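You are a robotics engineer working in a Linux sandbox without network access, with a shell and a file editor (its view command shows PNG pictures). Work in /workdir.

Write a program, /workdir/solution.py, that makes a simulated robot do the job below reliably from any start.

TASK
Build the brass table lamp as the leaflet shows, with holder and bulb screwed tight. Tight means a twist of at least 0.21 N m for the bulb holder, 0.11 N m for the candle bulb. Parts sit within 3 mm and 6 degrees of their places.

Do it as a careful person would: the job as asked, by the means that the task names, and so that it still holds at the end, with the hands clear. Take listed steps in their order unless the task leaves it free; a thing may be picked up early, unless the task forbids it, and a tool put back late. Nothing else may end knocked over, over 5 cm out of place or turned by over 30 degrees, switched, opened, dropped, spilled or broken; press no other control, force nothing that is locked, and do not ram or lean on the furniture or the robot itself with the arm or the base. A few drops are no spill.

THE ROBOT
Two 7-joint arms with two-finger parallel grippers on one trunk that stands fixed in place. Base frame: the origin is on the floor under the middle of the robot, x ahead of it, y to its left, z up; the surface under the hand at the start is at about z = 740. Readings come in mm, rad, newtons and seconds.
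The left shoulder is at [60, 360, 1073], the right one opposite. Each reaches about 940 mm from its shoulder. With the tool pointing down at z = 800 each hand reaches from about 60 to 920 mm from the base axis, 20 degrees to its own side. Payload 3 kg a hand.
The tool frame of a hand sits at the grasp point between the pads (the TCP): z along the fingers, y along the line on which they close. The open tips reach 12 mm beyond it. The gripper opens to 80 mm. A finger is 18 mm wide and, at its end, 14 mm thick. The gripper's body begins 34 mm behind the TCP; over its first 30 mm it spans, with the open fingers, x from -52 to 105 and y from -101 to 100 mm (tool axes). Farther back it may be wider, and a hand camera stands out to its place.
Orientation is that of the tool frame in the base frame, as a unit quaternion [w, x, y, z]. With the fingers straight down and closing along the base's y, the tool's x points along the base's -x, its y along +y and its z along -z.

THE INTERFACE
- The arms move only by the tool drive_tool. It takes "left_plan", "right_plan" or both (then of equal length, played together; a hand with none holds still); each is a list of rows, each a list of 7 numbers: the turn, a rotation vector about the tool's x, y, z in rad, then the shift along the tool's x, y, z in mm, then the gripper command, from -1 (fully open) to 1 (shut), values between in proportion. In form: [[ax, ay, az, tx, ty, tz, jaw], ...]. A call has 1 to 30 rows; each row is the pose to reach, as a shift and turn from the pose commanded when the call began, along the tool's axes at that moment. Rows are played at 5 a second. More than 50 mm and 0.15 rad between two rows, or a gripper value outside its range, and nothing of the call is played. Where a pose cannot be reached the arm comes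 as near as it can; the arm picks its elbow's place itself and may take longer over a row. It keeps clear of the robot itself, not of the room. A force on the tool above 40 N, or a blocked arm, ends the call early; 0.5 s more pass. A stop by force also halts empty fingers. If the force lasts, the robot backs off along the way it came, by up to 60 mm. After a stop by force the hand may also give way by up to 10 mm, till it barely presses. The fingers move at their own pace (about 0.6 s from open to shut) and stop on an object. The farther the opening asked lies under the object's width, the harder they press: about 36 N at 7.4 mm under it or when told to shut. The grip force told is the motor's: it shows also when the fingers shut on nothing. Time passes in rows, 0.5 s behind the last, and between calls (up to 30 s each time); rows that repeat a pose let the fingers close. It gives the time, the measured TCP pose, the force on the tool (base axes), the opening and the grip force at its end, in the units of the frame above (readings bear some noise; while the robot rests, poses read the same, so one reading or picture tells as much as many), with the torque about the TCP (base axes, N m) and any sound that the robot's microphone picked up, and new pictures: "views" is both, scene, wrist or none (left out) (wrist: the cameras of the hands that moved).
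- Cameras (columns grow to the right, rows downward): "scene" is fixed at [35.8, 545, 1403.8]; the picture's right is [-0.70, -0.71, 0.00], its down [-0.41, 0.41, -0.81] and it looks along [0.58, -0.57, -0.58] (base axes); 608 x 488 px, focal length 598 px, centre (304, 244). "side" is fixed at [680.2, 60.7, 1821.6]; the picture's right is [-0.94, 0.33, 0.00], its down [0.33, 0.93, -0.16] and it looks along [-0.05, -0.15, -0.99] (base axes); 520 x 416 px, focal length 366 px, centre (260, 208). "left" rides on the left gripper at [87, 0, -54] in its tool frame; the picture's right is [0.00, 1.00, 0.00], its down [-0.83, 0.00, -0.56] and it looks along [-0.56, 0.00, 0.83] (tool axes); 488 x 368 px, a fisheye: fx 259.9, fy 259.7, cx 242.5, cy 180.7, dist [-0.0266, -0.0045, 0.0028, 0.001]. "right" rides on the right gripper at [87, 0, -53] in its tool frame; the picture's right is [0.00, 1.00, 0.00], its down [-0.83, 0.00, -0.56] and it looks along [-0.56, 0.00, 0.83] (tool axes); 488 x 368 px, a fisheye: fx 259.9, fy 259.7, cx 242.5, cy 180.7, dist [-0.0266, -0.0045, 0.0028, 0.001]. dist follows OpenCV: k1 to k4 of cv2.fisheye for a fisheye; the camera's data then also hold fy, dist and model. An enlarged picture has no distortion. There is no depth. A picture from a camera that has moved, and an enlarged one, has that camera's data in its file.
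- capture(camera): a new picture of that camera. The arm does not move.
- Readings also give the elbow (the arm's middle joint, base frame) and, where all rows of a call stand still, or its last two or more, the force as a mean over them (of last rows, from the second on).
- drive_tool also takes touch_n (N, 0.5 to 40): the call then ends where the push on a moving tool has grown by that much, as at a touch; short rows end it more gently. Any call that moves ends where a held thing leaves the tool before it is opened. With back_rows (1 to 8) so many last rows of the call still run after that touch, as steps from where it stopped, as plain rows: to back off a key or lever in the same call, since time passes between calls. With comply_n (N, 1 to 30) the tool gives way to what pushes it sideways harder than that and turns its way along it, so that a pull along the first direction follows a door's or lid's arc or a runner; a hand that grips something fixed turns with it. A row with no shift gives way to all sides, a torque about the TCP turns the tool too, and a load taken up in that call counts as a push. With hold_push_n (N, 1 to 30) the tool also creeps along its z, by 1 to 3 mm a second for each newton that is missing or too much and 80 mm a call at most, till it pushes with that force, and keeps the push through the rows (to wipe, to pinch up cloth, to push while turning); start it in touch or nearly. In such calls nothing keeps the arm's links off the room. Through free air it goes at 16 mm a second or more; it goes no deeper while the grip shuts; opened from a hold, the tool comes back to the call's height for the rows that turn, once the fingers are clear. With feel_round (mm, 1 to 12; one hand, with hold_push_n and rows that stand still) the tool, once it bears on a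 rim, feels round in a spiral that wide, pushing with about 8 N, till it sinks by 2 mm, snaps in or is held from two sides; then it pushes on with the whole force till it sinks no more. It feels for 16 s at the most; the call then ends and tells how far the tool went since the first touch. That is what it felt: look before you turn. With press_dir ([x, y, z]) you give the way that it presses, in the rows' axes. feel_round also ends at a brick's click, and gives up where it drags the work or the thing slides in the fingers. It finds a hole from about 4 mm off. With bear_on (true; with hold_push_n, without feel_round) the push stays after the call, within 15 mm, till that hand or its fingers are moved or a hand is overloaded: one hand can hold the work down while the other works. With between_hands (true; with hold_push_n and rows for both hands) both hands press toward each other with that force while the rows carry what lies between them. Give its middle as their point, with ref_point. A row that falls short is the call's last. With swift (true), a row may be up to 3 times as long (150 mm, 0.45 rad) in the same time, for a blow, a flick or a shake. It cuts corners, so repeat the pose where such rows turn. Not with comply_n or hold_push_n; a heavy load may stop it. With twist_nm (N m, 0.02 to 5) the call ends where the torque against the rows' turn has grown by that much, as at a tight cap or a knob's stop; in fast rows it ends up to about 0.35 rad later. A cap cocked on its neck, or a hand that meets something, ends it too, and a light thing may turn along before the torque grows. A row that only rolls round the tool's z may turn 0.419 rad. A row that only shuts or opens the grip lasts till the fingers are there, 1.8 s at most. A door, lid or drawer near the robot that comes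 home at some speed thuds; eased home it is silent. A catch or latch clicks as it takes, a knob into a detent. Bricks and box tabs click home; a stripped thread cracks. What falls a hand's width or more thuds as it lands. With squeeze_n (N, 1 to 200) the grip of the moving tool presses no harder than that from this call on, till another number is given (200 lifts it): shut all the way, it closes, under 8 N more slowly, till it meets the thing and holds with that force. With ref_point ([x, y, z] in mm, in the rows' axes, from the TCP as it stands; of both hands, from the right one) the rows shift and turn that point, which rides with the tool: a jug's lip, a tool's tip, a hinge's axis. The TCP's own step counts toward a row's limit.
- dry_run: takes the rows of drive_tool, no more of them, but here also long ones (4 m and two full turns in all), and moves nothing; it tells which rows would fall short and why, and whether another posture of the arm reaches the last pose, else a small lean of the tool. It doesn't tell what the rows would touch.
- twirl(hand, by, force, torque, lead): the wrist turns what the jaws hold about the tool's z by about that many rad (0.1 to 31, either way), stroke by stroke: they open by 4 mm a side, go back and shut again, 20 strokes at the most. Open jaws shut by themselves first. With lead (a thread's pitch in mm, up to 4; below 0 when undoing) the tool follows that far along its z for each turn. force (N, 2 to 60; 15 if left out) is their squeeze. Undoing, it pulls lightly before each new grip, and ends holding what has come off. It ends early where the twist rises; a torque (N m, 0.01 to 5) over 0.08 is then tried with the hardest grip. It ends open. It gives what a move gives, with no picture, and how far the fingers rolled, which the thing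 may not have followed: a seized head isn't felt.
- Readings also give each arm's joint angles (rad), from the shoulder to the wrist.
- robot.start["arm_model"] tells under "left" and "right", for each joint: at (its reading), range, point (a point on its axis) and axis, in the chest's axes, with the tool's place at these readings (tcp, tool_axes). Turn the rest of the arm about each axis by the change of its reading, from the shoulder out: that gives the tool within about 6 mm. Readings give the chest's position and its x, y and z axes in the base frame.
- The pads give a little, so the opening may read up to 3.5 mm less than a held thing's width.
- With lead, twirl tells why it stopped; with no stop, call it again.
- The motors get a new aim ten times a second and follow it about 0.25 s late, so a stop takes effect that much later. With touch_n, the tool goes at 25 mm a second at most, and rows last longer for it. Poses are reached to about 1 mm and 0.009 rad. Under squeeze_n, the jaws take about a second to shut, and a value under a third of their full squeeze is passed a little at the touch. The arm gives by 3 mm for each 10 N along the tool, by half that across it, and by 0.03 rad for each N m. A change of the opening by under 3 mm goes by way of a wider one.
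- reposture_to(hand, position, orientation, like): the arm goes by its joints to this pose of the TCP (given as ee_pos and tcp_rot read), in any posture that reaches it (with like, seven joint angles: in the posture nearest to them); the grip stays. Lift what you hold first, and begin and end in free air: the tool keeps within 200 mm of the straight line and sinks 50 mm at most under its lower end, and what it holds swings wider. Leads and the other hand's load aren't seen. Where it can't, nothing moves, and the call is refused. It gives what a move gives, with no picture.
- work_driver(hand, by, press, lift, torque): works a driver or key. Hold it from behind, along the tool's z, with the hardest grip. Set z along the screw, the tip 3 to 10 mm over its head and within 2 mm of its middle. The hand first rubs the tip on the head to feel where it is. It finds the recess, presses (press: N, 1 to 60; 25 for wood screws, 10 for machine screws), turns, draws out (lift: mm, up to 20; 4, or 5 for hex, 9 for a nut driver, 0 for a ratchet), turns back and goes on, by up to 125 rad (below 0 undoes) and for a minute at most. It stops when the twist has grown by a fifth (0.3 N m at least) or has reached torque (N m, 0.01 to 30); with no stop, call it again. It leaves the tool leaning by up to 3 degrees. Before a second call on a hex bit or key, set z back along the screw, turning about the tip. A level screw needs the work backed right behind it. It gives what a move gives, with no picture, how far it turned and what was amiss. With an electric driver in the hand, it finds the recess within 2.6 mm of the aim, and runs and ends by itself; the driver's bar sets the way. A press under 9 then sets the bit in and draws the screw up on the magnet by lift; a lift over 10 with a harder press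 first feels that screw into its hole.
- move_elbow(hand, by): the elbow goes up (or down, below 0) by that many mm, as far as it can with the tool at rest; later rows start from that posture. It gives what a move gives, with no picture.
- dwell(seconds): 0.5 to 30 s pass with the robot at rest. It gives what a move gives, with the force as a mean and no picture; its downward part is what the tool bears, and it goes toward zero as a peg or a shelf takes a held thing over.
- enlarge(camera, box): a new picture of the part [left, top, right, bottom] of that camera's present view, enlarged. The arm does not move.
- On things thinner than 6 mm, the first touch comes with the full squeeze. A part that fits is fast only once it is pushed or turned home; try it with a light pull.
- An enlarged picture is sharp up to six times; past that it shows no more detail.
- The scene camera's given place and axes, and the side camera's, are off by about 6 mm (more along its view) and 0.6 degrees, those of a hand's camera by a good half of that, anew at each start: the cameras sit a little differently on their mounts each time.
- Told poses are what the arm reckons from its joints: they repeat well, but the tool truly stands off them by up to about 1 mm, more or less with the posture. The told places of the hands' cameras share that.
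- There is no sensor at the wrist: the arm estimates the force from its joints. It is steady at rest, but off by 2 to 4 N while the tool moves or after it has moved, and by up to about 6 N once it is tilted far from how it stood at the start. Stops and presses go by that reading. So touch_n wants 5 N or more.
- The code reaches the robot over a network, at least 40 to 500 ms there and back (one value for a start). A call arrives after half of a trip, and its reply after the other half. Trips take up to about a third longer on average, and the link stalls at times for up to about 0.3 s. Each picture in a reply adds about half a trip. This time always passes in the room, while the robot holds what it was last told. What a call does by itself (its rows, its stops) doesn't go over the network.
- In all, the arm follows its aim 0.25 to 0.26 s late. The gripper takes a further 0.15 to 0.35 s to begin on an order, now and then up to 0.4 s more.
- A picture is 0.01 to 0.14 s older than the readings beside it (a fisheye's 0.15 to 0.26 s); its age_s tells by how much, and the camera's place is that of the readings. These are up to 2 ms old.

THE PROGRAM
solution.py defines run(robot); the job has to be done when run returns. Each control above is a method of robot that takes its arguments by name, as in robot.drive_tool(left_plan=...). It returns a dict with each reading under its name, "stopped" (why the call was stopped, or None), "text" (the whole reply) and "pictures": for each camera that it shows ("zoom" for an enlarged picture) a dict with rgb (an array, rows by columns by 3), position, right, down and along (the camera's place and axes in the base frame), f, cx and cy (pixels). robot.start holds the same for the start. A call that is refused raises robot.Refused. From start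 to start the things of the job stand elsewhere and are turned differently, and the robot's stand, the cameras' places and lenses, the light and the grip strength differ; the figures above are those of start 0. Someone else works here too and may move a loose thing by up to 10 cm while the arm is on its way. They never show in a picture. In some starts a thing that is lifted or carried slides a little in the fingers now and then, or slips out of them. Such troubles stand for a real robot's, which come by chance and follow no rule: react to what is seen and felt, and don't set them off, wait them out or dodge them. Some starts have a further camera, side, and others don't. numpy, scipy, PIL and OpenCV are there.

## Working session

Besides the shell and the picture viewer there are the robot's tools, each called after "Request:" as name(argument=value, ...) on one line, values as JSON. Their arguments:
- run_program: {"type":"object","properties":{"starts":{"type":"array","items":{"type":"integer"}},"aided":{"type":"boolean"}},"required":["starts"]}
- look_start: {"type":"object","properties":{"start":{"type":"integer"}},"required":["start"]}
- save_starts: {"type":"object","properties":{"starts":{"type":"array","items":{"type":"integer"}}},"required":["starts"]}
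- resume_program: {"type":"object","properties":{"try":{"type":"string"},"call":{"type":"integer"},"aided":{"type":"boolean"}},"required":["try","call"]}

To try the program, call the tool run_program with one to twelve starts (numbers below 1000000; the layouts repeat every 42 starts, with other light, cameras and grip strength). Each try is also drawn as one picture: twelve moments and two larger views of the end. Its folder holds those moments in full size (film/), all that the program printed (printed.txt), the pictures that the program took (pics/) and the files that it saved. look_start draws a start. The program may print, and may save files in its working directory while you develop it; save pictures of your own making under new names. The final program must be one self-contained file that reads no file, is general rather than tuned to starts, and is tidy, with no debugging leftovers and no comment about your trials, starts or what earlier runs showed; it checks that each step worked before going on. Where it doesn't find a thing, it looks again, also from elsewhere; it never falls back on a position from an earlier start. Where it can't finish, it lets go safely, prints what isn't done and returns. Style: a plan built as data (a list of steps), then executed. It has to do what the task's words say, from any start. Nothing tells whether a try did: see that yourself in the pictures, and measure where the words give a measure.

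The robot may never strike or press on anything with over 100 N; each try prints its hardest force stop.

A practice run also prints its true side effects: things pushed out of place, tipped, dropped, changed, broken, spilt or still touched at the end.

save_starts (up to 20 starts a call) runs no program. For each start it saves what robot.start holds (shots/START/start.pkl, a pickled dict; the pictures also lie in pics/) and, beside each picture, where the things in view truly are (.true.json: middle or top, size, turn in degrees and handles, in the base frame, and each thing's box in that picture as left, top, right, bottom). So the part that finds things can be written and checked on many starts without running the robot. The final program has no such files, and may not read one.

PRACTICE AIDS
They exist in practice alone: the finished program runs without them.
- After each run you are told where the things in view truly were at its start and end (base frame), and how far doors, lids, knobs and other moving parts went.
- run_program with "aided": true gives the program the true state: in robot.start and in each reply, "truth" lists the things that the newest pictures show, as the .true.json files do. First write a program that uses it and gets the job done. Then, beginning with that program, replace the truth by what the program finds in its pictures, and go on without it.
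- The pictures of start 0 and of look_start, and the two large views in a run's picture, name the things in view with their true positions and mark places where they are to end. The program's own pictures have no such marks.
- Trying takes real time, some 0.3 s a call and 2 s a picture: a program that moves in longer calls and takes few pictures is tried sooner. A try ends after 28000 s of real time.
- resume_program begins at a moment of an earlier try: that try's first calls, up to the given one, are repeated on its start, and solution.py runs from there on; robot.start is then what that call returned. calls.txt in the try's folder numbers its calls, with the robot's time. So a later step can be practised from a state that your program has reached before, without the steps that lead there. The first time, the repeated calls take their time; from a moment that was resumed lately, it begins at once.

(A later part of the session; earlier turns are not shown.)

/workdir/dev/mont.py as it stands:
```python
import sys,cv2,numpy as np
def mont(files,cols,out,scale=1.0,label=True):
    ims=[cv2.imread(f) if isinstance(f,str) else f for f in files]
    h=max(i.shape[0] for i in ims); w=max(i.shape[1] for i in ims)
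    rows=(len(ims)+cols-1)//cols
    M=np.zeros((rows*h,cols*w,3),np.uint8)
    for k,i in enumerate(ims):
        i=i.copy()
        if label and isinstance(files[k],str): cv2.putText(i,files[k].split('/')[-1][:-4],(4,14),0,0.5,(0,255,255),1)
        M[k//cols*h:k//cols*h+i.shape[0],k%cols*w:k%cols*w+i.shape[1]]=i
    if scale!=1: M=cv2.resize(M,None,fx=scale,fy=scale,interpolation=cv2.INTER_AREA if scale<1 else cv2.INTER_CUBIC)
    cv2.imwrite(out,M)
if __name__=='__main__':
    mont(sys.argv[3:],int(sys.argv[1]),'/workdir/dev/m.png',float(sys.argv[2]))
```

View /workdir/dev/m.png

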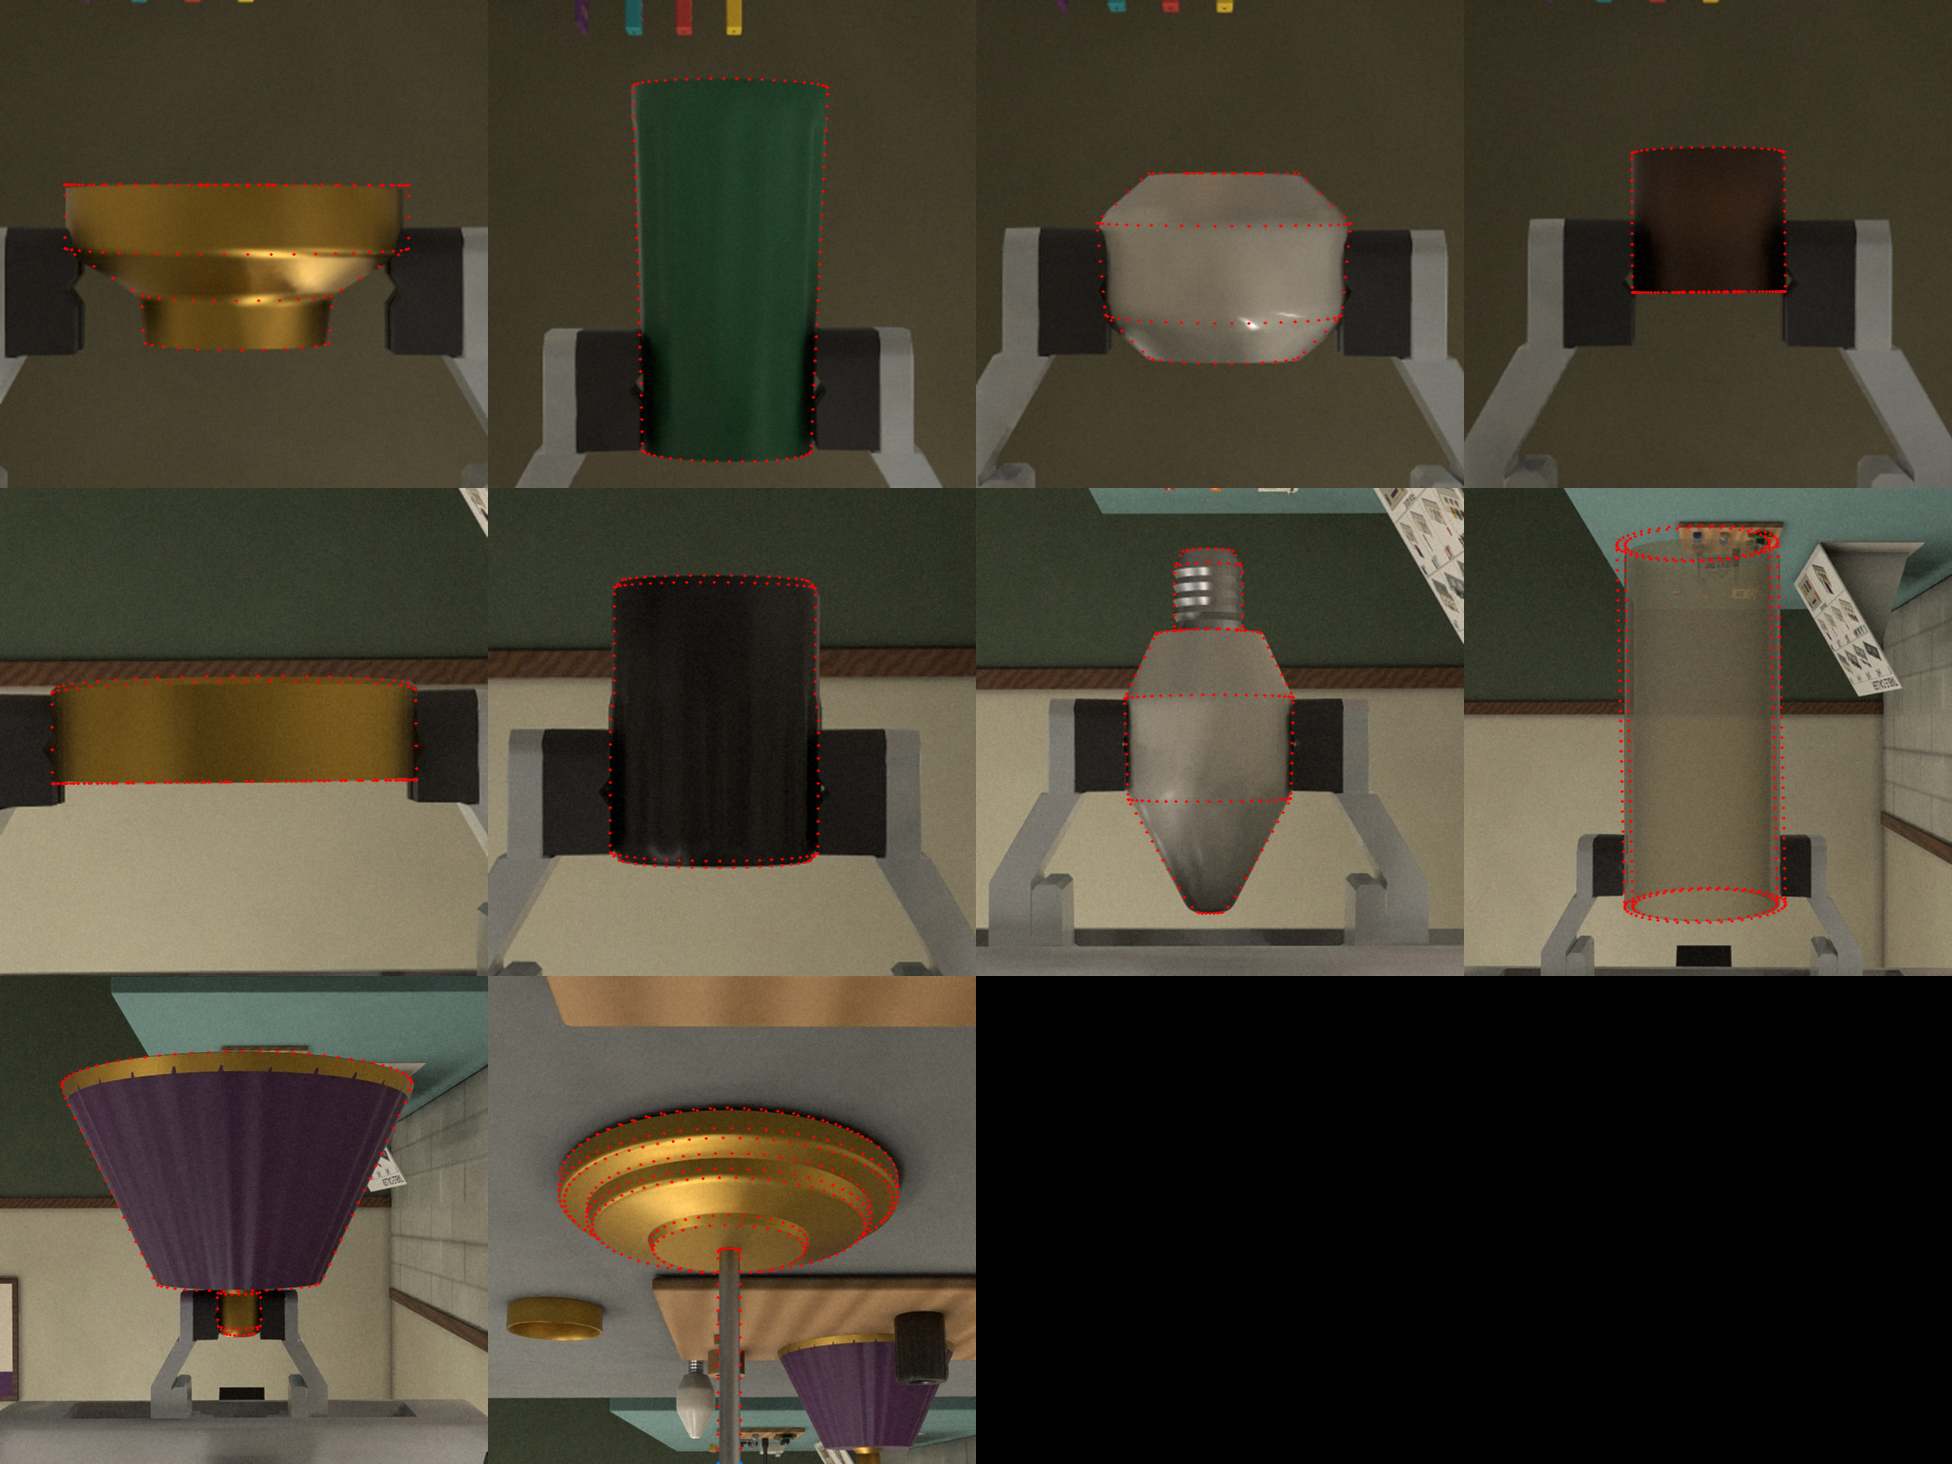

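```bash
cd /workdir; ls dev dev/src runs; wc dev/src/*
```

```text
dev:
dv.py
m.png
mont.py
prof0.py
src
t1.py
truth.py
x1.py
x2.py
x3.py
x4.py
x5.py
xlib.py

dev/src:
00_head.py
10_geom.py
20_view.py

runs:
002_start1
005_start0
006_start0
007_start1
008_start1
009_start1
010_start1
011_start1
012_start1
013_start13
013_start18
013_start2
013_start20
014_start0
014_start15
014_start16
014_start22
014_start26
014_start31
014_start36
014_start37
014_start4
014_start41
014_start5
014_start9
   25   138   799 dev/src/00_head.py
  177   935  7372 dev/src/10_geom.py
  185  1100  8940 dev/src/20_view.py
  387  2173 17111 total
```

```bash
cd /workdir; cat dev/src/*.py
```

```text
"""Build the brass table lamp: stack the parts on the foot's rod, screw holder and bulb tight,
and put chimney and shade on.

All lengths are in mm and, unless said otherwise, in the robot's base frame.
"""
from dataclasses import dataclass
from functools import cached_property

import cv2
import numpy as np
from scipy.spatial import ConvexHull
from scipy.spatial.transform import Rotation

X, Y, Z = np.eye(3)
TABLE = 740.0
FAINT_EDGE = 8.0
PALM = (-28, 28, -102, 102, -105, -34)


def finger_boxes(gap):
    boxes = []
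    for x, inner, outer, back, front in ((9.5, 0, 14, -7, 12), (11, 3, 22, -20, -7), (12, 9, 27, -34, -20)):
        boxes += [(-x, x, gap / 2 + inner, gap / 2 + outer, back, front),
                  (-x, x, -gap / 2 - outer, -gap / 2 - inner, back, front)]
    return boxes


# --------------------------------------------------------------------------- geometry

def unit(v):
    v = np.asarray(v, float)
    return v / np.maximum(np.linalg.norm(v, axis=-1, keepdims=True), 1e-12)


def turn(rotvec):
    return Rotation.from_rotvec(rotvec).as_matrix()


def rotvec(matrix):
    return Rotation.from_matrix(matrix).as_rotvec()


def angle(a, b):
    """Angle between two directions in degrees."""
    return float(np.degrees(np.arccos(np.clip(unit(a) @ unit(b), -1, 1))))


def heading(degrees):
    return np.array([np.cos(np.radians(degrees)), np.sin(np.radians(degrees)), 0.0])


def swing(a, b):
    """The smallest rotation that takes direction a to direction b."""
    axis = np.cross(a, b)
    if np.linalg.norm(axis) < 1e-9:
        axis = np.cross(a, X if abs(a[0]) < 0.9 else Y)
    return turn(unit(axis) * np.radians(angle(a, b)))


@dataclass(frozen=True)
class Pose:
    """A frame: its origin and its axes (columns) in some other frame."""
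    p: np.ndarray
    R: np.ndarray

    @staticmethod
    def along(point, axis):
        return Pose(np.asarray(point, float), swing(Z, unit(axis)))

    @property
    def axis(self):
        return self.R[:, 2]

    def __mul__(self, other):
        return Pose(self.p + self.R @ other.p, self.R @ other.R)

    def inverse(self):
        return Pose(-self.R.T @ self.p, self.R.T)

    def outward(self, points):
        return np.asarray(points) @ self.R.T + self.p

    def inward(self, points):
        return (np.asarray(points) - self.p) @ self.R

    def shifted(self, by):
        return Pose(self.p + by, self.R)


class Solid:
    """A solid of revolution about z, given by its closed (r, z) profile, outside to the right."""

    def __init__(self, profile, clear=False):
        self.profile = np.array(profile, float)
        self.clear = clear
        self.run = np.roll(self.profile, -1, 0) - self.profile
        self.normal = unit(self.run[:, ::-1] * [1, -1])
        self.radius, self.height = self.profile.max(0)
        self.middle = Z * self.height / 2
        corners = np.vstack([self.profile, [[0, 0], [0, self.height]]])
        self.hull = corners[ConvexHull(corners).vertices]

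    def rings(self, profile, spacing):
        out = []
        for r, z in profile:
            a = np.linspace(0, 2 * np.pi, int(2 * np.pi * r / spacing) + 1, endpoint=False)
            out.append(np.c_[r * np.cos(a), r * np.sin(a), np.full(len(a), z)])
        return np.vstack(out)

    @cached_property
    def corners(self):
        return self.rings(self.hull, self.radius / 4)

    @cached_property
    def skin(self):
        """Points that cover the surface."""
        line = [p + d * t for p, d in zip(self.profile, self.run)
                for t in np.linspace(0, 1, int(np.linalg.norm(d) / 7) + 1, endpoint=False)]
        return self.rings(line, min(5, self.radius / 4))

    def depth(self, axis):
        """How far the solid reaches below its origin when its axis points this way."""
        r, z = self.profile.T
        return float(np.max(r * np.hypot(*axis[:2]) - z * axis[2]))

    def edges(self, eye):
        """Points and tangents of the contours and creases that are seen from the eye."""
        rho, bearing = np.hypot(*eye[:2]), np.arctan2(eye[1], eye[0])
        spacing = np.clip(self.radius / 8, 1.5, 5)
        points, tangents, outs = [], [], []
        for i, (r, z) in enumerate(self.profile):
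            before, after = self.normal[i - 1], self.normal[i]
            if r > 1 and (before @ after < 0.999):
                a = np.linspace(0, 2 * np.pi, max(int(2 * np.pi * r / spacing), 20), endpoint=False)
                toward = np.c_[rho * np.cos(a - bearing) - r, np.full(len(a), eye[2] - z)]
                fronts = (toward @ before > 0).astype(int) + (toward @ after > 0)
                sharp = before @ after < 0.9
                a = a[(fronts == 1) | (sharp & ((fronts == 2) | self.clear))]
                radial = np.c_[np.cos(a), np.sin(a), 0 * a]
                points.append(radial * r + Z * z)
                tangents.append(np.cross(Z, radial))
                out = unit(before + after)
                outs.append(radial * out[0] + Z * out[1])
            dr, dz = self.run[i]
            grazing = after[0] * r + after[1] * (z - eye[2])
            if r + dr / 2 > 1 and abs(grazing) < abs(after[0]) * rho:
                count = int(np.hypot(dr, dz) / spacing + 0.5)
                t = ((np.arange(count) + 0.5) / max(count, 1))[:, None]
                for side in (-1, 1):
                    a = bearing + side * np.arccos(grazing / (after[0] * rho))
                    radial = np.array([np.cos(a), np.sin(a), 0])
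                    points.append(radial * (r + dr * t) + Z * (z + dz * t))
                    tangents.append(np.tile(unit(radial * dr + Z * dz), (count, 1)))
                    outs.append(np.tile(radial * after[0] + Z * after[1], (count, 1)))
        points, tangents, outs = map(np.vstack, (points, tangents, outs))
        seen = np.ones(len(points), bool) if self.clear else ~self.hides(points + 0.15 * outs, eye)
        return points[seen], tangents[seen]

    def hides(self, points, eye):
        """Whether the surface lies between each point and the eye."""
        ray = eye - points
        nr, nz = self.normal.T
        level = (self.normal * self.profile).sum(1) - np.outer(points[:, 2], nz)
        slope = np.outer(ray[:, 2], nz)
        a = np.outer((ray[:, :2] ** 2).sum(1), nr ** 2) - slope ** 2
        b = np.outer((ray[:, :2] * points[:, :2]).sum(1), nr ** 2) + level * slope
        c = np.outer((points[:, :2] ** 2).sum(1), nr ** 2) - level ** 2
        square = np.where(np.abs(nr) < 1e-9, 0, b * b - a * c)
        hit = np.zeros(len(points), bool)
        for side in (-1, 1):
            t = (-b + side * np.sqrt(np.maximum(square, 0))) / np.where(np.abs(a) < 1e-12, 1e-12, a)
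            at = points[:, None] + t[..., None] * ray[:, None]
            offset = np.stack([np.hypot(at[..., 0], at[..., 1]), at[..., 2]], -1) - self.profile
            along = (offset * self.run).sum(-1) / (self.run ** 2).sum(-1)
            on = np.abs((offset * self.normal).sum(-1)) < 0.01
            hit |= ((square >= 0) & (t > 0) & (t < 1) & on & (along >= 0) & (along <= 1)).any(1)
        return hit


class Sheet:
    """A thing that is known by one flat four-sided face, with pegs (x, y, radius, top) on it."""

    def __init__(self, corners, pegs=()):
        self.corners = np.array(corners, float)
        self.pegs = pegs
        self.middle = self.corners.mean(0)
        self.radius = np.linalg.norm(self.corners - self.middle, axis=1).max()
        self.height = self.corners[:, 2].max()

    @cached_property
    def skin(self):
        a, b, _, d = self.corners
        u, v = (np.linspace(0, 1, int(np.linalg.norm(end - a) / 6) + 1) for end in (b, d))
        face = (a + u[:, None, None] * (b - a) + v[None, :, None] * (d - a)).reshape(-1, 3)
        pegs = [heading(around) * r + [x, y, z] for x, y, r, top in self.pegs
                for around in range(0, 360, 30) for z in (top, top - 6)]
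        return np.vstack([face, *pegs])

    def edges(self, eye):
        run = np.roll(self.corners, -1, 0) - self.corners
        t = np.linspace(0.03, 0.97, 30)[:, None, None]
        return (self.corners + t * run).reshape(-1, 3), np.tile(unit(run), (30, 1))


# --------------------------------------------------------------------------- pictures

class View:
    """One picture of a hand camera, with the tool's pose when it was taken."""

    def __init__(self, picture, tool, mount, gap):
        self.rgb = picture["rgb"]
        self.tool, self.mount, self.gap = tool, mount, gap
        self.focal = np.array([picture["f"], picture.get("fy", picture["f"])])
        self.centre = np.array([picture["cx"], picture["cy"]])
        self.dist = picture.get("dist")
        self.levels = [self.rgb.astype(np.float32)]

    @property
    def camera(self):
        return self.tool * self.mount

    def project(self, points):
        q = self.camera.inward(points)
        if self.dist is None:
            return q[..., :2] / np.maximum(q[..., 2:], 1) * self.focal + self.centre
        r = np.maximum(np.linalg.norm(q[..., :2], axis=-1, keepdims=True), 1e-9)
        theta = np.arctan2(r, q[..., 2:])
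        bent = theta * (1 + sum(k * theta ** (2 * i + 2) for i, k in enumerate(self.dist)))
        return q[..., :2] / r * bent * self.focal + self.centre

    def rays(self, pixels):
        """Directions, in the base frame, in which these pixels look."""
        q = (pixels - self.centre) / self.focal
        if self.dist is None:
            return unit(np.concatenate([q, np.ones_like(q[..., :1])], -1)) @ self.camera.R.T
        theta = bent = np.maximum(np.linalg.norm(q, axis=-1, keepdims=True), 1e-9)
        for _ in range(4):
            theta = bent / (1 + sum(k * theta ** (2 * i + 2) for i, k in enumerate(self.dist)))
        return np.concatenate([q / bent * np.sin(theta), np.cos(theta)], -1) @ self.camera.R.T

    def scale(self, point):
        """Pixels per millimetre at a point."""
        offset = point - self.camera.p
        across = unit(np.cross(offset, self.camera.R[:, 1]))
        return float(np.linalg.norm(self.project(point + across) - self.project(point)))

    @cached_property
    def depth(self):
        """For each pixel, how far away the hand itself is (infinite where it does not show)."""
        depth = np.full(self.rgb.shape[:2], np.inf, np.float32)
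        for box in finger_boxes(self.gap) + [PALM]:
            grid = np.stack(np.meshgrid(*(np.linspace(*box[2 * i:2 * i + 2], 3) for i in range(3))), -1)
            corners = self.tool.outward(grid.reshape(-1, 3))
            mask = np.zeros(depth.shape, np.uint8)
            outline = np.clip(self.project(corners), -2e4, 2e4).astype(np.int32)
            cv2.fillConvexPoly(mask, cv2.convexHull(outline), 1)
            depth[mask > 0] = np.minimum(depth[mask > 0], np.linalg.norm(corners.mean(0) - self.camera.p))
        if self.dist is not None:
            rows, columns = np.indices(depth.shape)
            depth[np.hypot(columns - self.centre[0], rows - self.centre[1]) > 255] = 0
        return depth

    def sees(self, points, pixels):
        """Whether points fall inside the picture, clear of the hand."""
        height, width = self.rgb.shape[:2]
        inside = ((pixels > 2) & (pixels < [width - 3, height - 3])).all(-1)
        u, v = np.clip(pixels, 0, [width - 1, height - 1]).astype(int).T
        return inside & (self.depth[v, u] > np.linalg.norm(points - self.camera.p, axis=-1) + 8)

    def sample(self, pixels, step):
        """Colours at these places, from a copy of the picture that suits steps of this length."""
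        level = int(np.clip(np.round(np.log2(max(step, 1))), 0, 4))
        while len(self.levels) <= level:
            self.levels.append(cv2.pyrDown(self.levels[-1]))
        at = ((pixels - 0.5) / 2 ** level).astype(np.float32)
        return cv2.remap(self.levels[level], at, None, cv2.INTER_LINEAR, borderMode=cv2.BORDER_REPLICATE)


@dataclass
class Match:
    """Model edge points against the edges of one picture."""
    points: np.ndarray      # base frame
    pulls: np.ndarray       # base-frame directions, square to the edge and to the line of sight
    misses: np.ndarray      # mm from each point to its edge, along its pull
    weights: np.ndarray     # 0 to 1: how clear that edge is


def match_edges(view, shape, pose, reach, screens=()):
    """Look for an edge within about `reach` mm of each edge point of a shape at a pose."""
    eye = view.camera.p
    points, tangents = shape.edges(pose.inward(eye))
    points, tangents = pose.outward(points), tangents @ pose.R.T
    seen = view.sees(points, view.project(points))
    for solid, place in screens:
        seen &= ~solid.hides(place.inward(points), place.inward(eye))
    if seen.sum() < 5:
        return Match(np.zeros((0, 3)), np.zeros((0, 3)), np.zeros(0), np.zeros(0))
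    points, tangents = points[seen], tangents[seen]
    pixels = view.project(points)
    pulls = unit(np.cross(tangents, points - eye))
    along = unit(view.project(points + 0.1 * tangents) - pixels)
    across = along[:, ::-1] * [1, -1]
    gain = ((view.project(points + 0.1 * pulls) - pixels) * across).sum(1) * 10
    step = max(reach * np.median(np.abs(gain)) / 3, 0.7)
    steps = np.arange(-9, 10) * step
    line = pixels[:, None] + steps[None, :, None] * across[:, None]
    strips = np.stack([view.sample(line + k * max(step, 1.5) * along[:, None], step) for k in (-1, 0, 1)])
    light = np.sqrt((strips.mean((0, 2, 3)) + 20) / 120)[:, None]
    normal = np.linalg.norm(strips[:, :, 2:].mean(0) - strips[:, :, :-2].mean(0), axis=-1)
    skew = np.linalg.norm(strips[2] - strips[0], axis=-1)[:, 1:-1]
    edge = np.maximum(normal - 0.6 * skew, 0) / light
    edge = np.maximum(edge - np.percentile(edge, 35, axis=1, keepdims=True), 0)
    steps = steps[1:-1]
    near = edge * np.exp(-0.5 * (steps / (3 * step)) ** 2)
    index = np.arange(len(steps))
    peak = near.argmax(1)
    bump = edge ** 2 * np.exp(-0.5 * ((index - peak[:, None]) / 1.5) ** 2) + 1e-9
    misses = (bump * steps).sum(1) / bump.sum(1) / gain
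    strength = near.max(1) ** 2
    return Match(points, pulls, misses, strength / (strength + FAINT_EDGE ** 2))


def edge_score(views, shape, pose, reach, screens=()):
    """The share of a shape's edges that the pictures bear out."""
    matches = [match_edges(view, shape, pose, reach, screens) for view in views]
    hits = np.concatenate([m.weights * np.exp(-(m.misses / reach) ** 2) for m in matches])
    return float(hits.sum() / (len(hits) + 5))


def robust(match, reach):
    return np.sqrt(match.weights / (1 + (match.misses / (0.6 * reach)) ** 2))


def fit_pose(views, shape, pose, reaches, slack, screens=()):
    """Move a shape onto its edges in the pictures.

    `slack` is a function of the pose. It gives rows and values of further linear conditions on
    the step (shift of the middle in mm, turn about it in rad).
    """
    for reach in reaches:
        middle = pose.outward(shape.middle)
        rows, values = slack(pose)
        rows, values = [np.diag([0.05] * 3 + [0.05 * shape.radius] * 3), rows], [np.zeros(6), values]
        for view in views:
            match = match_edges(view, shape, pose, reach, screens)
            weight = robust(match, reach)
            rows.append(np.c_[match.pulls, np.cross(match.points - middle, match.pulls)] * weight[:, None])
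            values.append(match.misses * weight)
        step = np.linalg.lstsq(np.vstack(rows), np.concatenate(values), rcond=None)[0]
        R = turn(step[3:]) @ pose.R
        pose = Pose(middle + step[:3] - R @ shape.middle, R)
    return pose


def free(pose):
    return np.zeros((0, 6)), np.zeros(0)


def standing(height, firmness=30.0):
    """Conditions for a thing that stands level with its origin at a height."""
    def slack(pose):
        rows = np.diag([0, 0, firmness, 3000, 3000, 0])
        return rows, rows @ np.r_[0, 0, height - pose.p[2], np.cross(pose.axis, Z)]
    return slack


def fit_mount(views, shape, pose):
    """The camera's true place on the hand, and the pose of a thing that stands on the table.

    The views show that thing from several sides and heights.
    """
    told = mount = views[0].mount
    for reach in (5, 4, 3, 2, 1.5, 1, 0.7, 0.5, 0.4, 0.3, 0.3):
        firm = np.array([0, 0, 1.0, 0.3, 0.3, 0.3, 150, 150, 150])
        drift = np.r_[0, 0, pose.p[2] - TABLE, mount.p - told.p, rotvec(mount.R @ told.R.T)]
        rows, values = [np.diag(firm + 1e-3)], [-firm * drift]
        for view in views:
            match = match_edges(view, shape, pose, reach)
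            pulls, arms = match.pulls @ view.tool.R, view.tool.inward(match.points) - mount.p
            weight = robust(match, reach) * 0.5
            rows.append(np.c_[match.pulls, -pulls, -np.cross(arms, pulls)] * weight[:, None])
            values.append(match.misses * weight)
        step = np.linalg.lstsq(np.vstack(rows), np.concatenate(values), rcond=None)[0]
        pose, mount = pose.shifted(step[:3]), Pose(mount.p + step[3:6], turn(step[6:]) @ mount.R)
        for view in views:
            view.mount = mount
    return mount, pose
```

```bash
cd /workdir; cat dev/dv.py dev/prof0.py dev/t1.py dev/truth.py dev/xlib.py
```

```text
# dev helpers: load the program's source and saved views
import glob,json,sys,os,time
sys.path.insert(0,'/workdir/dev')
exec(''.join(open(f).read() for f in sorted(glob.glob('/workdir/dev/src/*.py'))))
from truth import truth,start
from mont import mont
np.set_printoptions(precision=2,suppress=True,linewidth=170)
def _q(q): return Rotation.from_quat([q[1],q[2],q[3],q[0]]).as_matrix()
def loadview(path,hand=None,mount=None):
    d=json.load(open(path+'.json')); d['rgb']=cv2.imread(path+'.png')[:,:,::-1].copy(); s=d['state']
    if hand is None: hand=min(('left','right'),key=lambda h:abs(np.linalg.norm(np.array(s[h+'_ee_pos'])-d['position'])-102))
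    tool=Pose(np.array(s[hand+'_ee_pos']),_q(s[hand+'_tcp_rot']))
    cam=Pose(np.array(d['position']),Rotation.from_matrix(np.array([d['right'],d['down'],d['along']]).T).as_matrix())
    v=View(d,tool,tool.inverse()*cam if mount is None else mount[hand],s[hand+'_finger_gap']); v.hand=hand; v.state=s
    return v
def draw(view,items,k=1,box=None):
    im=cv2.resize(view.rgb[:,:,::-1],None,fx=k,fy=k,interpolation=cv2.INTER_CUBIC)
    for shape,pose in items:
        p,t=shape.edges(pose.inward(view.camera.p)); p=pose.outward(p); uv=view.project(p); ok=view.sees(p,uv)
        for q,o in zip(uv,ok):
            if abs(q).max()<1e4: cv2.circle(im,(int((q[0]*k-.5)*16),int((q[1]*k-.5)*16)),14,(0,0,255) if o else (255,128,0),-1,cv2.LINE_AA,4)
    return im
PR=dict(
foot=[(0,0),(61,0),(62,1),(62,7),(60,9),(52,10),(52,15),(50,17),(29,21),(28,24),(4,24),(4,159),(3,161),(0,161)],
collar=[(5.3,0),(24,0),(24,8.8),(13.4,15.4),(13,22),(4.5,22),(4.5,.8)],
column=[(5.3,0),(15,0),(13,56),(4.5,56),(4.5,.8)],
bead=[(5.3,0),(10.8,0),(18,7),(16.8,20),(10.8,26),(4.5,26),(4.5,.8)],
sleeve=[(5.3,0),(11,0),(11,20),(4.5,20),(4.5,.8)],
cup=[(5.3,0),(28,0),(28.75,.8),(28.75,15),(27.2,15),(26.5,4),(4.5,4),(4.5,.8)],
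holder=[(5.5,0),(13.5,0),(14.5,1),(14.5,17),(15,19),(15,39),(14,40),(9,40),(7,38),(7,24),(0,24),(0,12),(4.2,12),(4.2,1.3)],
bulb=[(0,0),(5,0),(6.6,3),(6.6,15.5),(10.3,16),(16.4,28.5),(15.8,48),(4.5,68),(2.5,70),(0,70)],
chimney=[(22.5,0),(25,0),(25,112),(22.5,112)],
shade=[(0,0),(66,0),(65,4),(32,74),(12,74),(8.5,78),(8.5,91),(6,94),(0,94)])
from dv import *
from prof0 import PR
S={n:Solid(p,n=='chimney') for n,p in PR.items()}
ims=[]
for n,dz in [('collar',4),('column',6),('bead',6),('sleeve',1),('cup',1),('holder',6),('bulb',28),('chimney',8),('shade',6)]:
    v=loadview('../runs/007_start1/%s_side'%n); h='left' if v.hand=='right' else 'right'
    p=np.array(v.state[h+'_ee_pos'])+[0,0,dz-S[n].height]
    pose=fit_pose([v],S[n],Pose.along(p,Z),[5,4,3,2,1.5,1,.7,.5,.4,.3,.3],free)
    print(n,pose.p-p,pose.axis,edge_score([v],S[n],pose,.3))
    ims.append(draw(v,[(S[n],pose)]))
v=loadview('../runs/008_start1/foot_a'); pose=fit_pose([v],S['foot'],Pose.along([506,3,740],Z),[5,4,3,2,1.5,1,.7,.5,.4,.3,.3],standing(740,.1)); print(pose.p)
ims.append(draw(v,[(S['foot'],pose)]))
mont(ims,4,'m.png')
import json,glob,pickle,os
def truth(s):
    T={}
    for f in sorted(glob.glob('/workdir/shots/%d/pics/*.true.json'%s)):
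        for t in json.load(open(f))['things']:
            T.setdefault(t['name'],t)
    return T
def start(s):
    return pickle.load(open('/workdir/shots/%d/start.pkl'%s,'rb'))
STARTS=sorted(int(d) for d in os.listdir('/workdir/shots'))
import numpy as np, cv2, time, pickle, json
from scipy.spatial.transform import Rotation as Rot
def unit(v):
    v=np.asarray(v,float); return v/np.linalg.norm(v)
def qmat(q): return Rot.from_quat([q[1],q[2],q[3],q[0]]).as_matrix()
def rv(v): return Rot.from_rotvec(np.asarray(v,float)).as_matrix()
DOWN=np.diag([-1.,1,-1])
def down(yaw=0,pitch=0):
    return rv([0,0,np.radians(yaw)])@DOWN@rv([0,np.radians(pitch),0])
CAM_P=np.array([87.,0,-54]); CAM_A=unit([-0.5628,0,0.8266])
class X:
    def __init__(s,robot):
        s.r=robot; s.last=robot.start; s.jaw={'left':-1,'right':-1}; s.n=0; s.log=[]
    def pose(s,h): return np.array(s.last[h+'_ee_pos']),qmat(s.last[h+'_tcp_rot'])
    def call(s,name,**k):
        r=getattr(s.r,name)(**k)
        if 'left_ee_pos' in r: s.last=r
        return r
    def rows(s,h,p,R,step=40,astep=0.13,jaw=None):
        p0,R0=s.pose(h); t=R0.T@(np.array(p,float)-p0); a=Rot.from_matrix(R0.T@R).as_rotvec()
        n=int(max(1,np.ceil(np.linalg.norm(t)/step),np.ceil(np.linalg.norm(a)/astep)))
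        j=s.jaw[h] if jaw is None else jaw
        return [[*map(float,a*(i+1)/n),*map(float,t*(i+1)/n),j] for i in range(n)]
    def move(s,h,p,R=None,step=40,astep=0.13,**k):
        if R is None: R=s.pose(h)[1]
        while True:
            rows=s.rows(h,p,R,step,astep)
            r=s.call('drive_tool',**{h+'_plan':rows[:30]},views='none',**k)
            if len(rows)<=30 or r['stopped']: break
        q,Q=s.pose(h)
        print('move',h,np.round(p,1),'err',np.round(q-p,1),np.round(np.degrees(Rot.from_matrix(Q@R.T).as_rotvec()),2),'F',r[h+'_ft_force'],'t',r['time_s'],r['stopped'] or '')
        return r
    def grip(s,h,j,**k):
        s.jaw[h]=j
        r=s.call('drive_tool',**{h+'_plan':[[0,0,0,0,0,0,j]]},views='none',**k)
        print('grip',h,j,r[h+'_finger_gap'],r[h+'_finger_force'],r['time_s'])
        return r
    def save(s,name,p):
        cv2.imwrite(name+'.png',p['rgb'][:,:,::-1])
        d={k:(v.tolist() if hasattr(v,'tolist') else v) for k,v in p.items() if k!='rgb'}
        d['state']={k:s.last[k] for k in s.last if k.startswith(('left','right'))}
        json.dump(d,open(name+'.json','w'))
    def snap(s,cam,name):
        r=s.r.capture(camera=cam); s.save(name,r['pictures'][cam]); return r
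    def campose(s,cam):
        c=dict(s.r.start['pictures'][cam])
        if cam in('left','right'):
            p0=np.array(s.r.start[cam+'_ee_pos']);R0=qmat(s.r.start[cam+'_tcp_rot']); p,R=s.pose(cam)
            c['position']=p+R@R0.T@(c['position']-p0)
            for k in('right','down','along'): c[k]=R@R0.T@c[k]
        return c
    def zoom(s,cam,P,rad,name):
        c=s.campose(cam); d=np.array(P,float)-c['position']; v=np.array([d@c['right'],d@c['down'],d@c['along']])
        if 'dist' in c:
            th=np.arctan2(np.hypot(v[0],v[1]),v[2]); k=c['dist']; td=th*(1+k[0]*th**2+k[1]*th**4)
            uv=v[:2]/max(np.hypot(v[0],v[1]),1e-9)*td*c['f']+[c['cx'],c['cy']]
        else: uv=v[:2]/v[2]*c['f']+[c['cx'],c['cy']]
        w=rad/np.linalg.norm(d)*c['f']; H,W=c['rgb'].shape[:2]
        box=[int(max(0,uv[0]-w)),int(max(0,uv[1]-w)),int(min(W,uv[0]+w)),int(min(H,uv[1]+w))]
        r=s.r.enlarge(camera=cam,box=box); s.save(name,r['pictures']['zoom']); return r
    def aim(s,h,P,dist,yaw,pitch):
        R=down(yaw,pitch); p=np.array(P,float)-R@(CAM_P+CAM_A*dist)
        return s.move(h,p,R)
    def fine(s,h,p,R=None,n=4,tol=.3):
        if R is None: R=s.pose(h)[1]
        es=[]
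        for i in range(n):
            e=np.array(p)-s.pose(h)[0]; es.append(np.round(e,1).tolist())
            if np.abs(e).max()<tol: break
            s.call('drive_tool',**{h+'_plan':s.rows(h,p,R)},views='none')
        print('fine',es,np.round(np.array(p)-s.pose(h)[0],1))
    def extra(s,r):
        return ' | '.join(l for l in r['text'].split('\n') if not l.startswith(('left_','right_','chest','time_s','left joints','right joints')))
    def show(s,h,r,tag=''):
        print(tag,'t',r['time_s'],r[h+'_ee_pos'],'F',r[h+'_ft_force'],'T',r[h+'_torque'],'gap',r[h+'_finger_gap'],r[h+'_finger_force'],'j7',r[h+'_joint angles'][6],'stopped:',r['stopped'],s.extra(r))
BOXES=np.array([[-32,32,-102,102,-105,-34],[-52,-28,-20,20,-80,-44],[68,106,-15,15,-88,-46],[25,75,-8,8,-100,-65],[-12,12,-55,55,-34,12]],float)
def clear(p,R,pts):
    q=(pts-p)@R; lo=BOXES[:,0::2].copy(); hi=BOXES[:,1::2]; lo[:,2]=-400
    d=np.maximum(np.maximum(lo[None]-q[:,None],q[:,None]-hi[None]),0)
    return np.linalg.norm(d,axis=2).min()
def cloud(t):
    c=np.array(t['centre']); r=t['size'][0]/2; z0,z1=t['foot_top_z']; a=np.linspace(0,2*np.pi,40)
    if t['name']=='leaflet':
        y,z=np.meshgrid(np.linspace(-210,210,40),np.linspace(0,265,40)); return np.c_[(c[0]-97+z*.728).ravel(),c[1]+y.ravel(),740+z.ravel()]
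    if 'board' in t['name']:
        u,v=np.meshgrid(np.linspace(-.5,.5,40)*t['size'][0],np.linspace(-.5,.5,40)*t['size'][1]); return np.c_[u.ravel(),v.ravel(),0*u.ravel()]@rv([0,0,np.radians(t['yaw'])]).T+[c[0],c[1],750]
    out=[]
    for z in np.linspace(z0,z1,20):
        rr=r
        if t['name']=='lamp foot' and z>765: rr=5
        if t['name']=='pleated shade': rr=np.interp(z-z0,[0,72,73,94],[66,32,12,10])
        out.append(np.c_[c[0]+rr*np.cos(a),c[1]+rr*np.sin(a),z+0*a])
    return np.vstack(out)
def jawof(g): return float(np.clip(1-g/40,-1,1))
```

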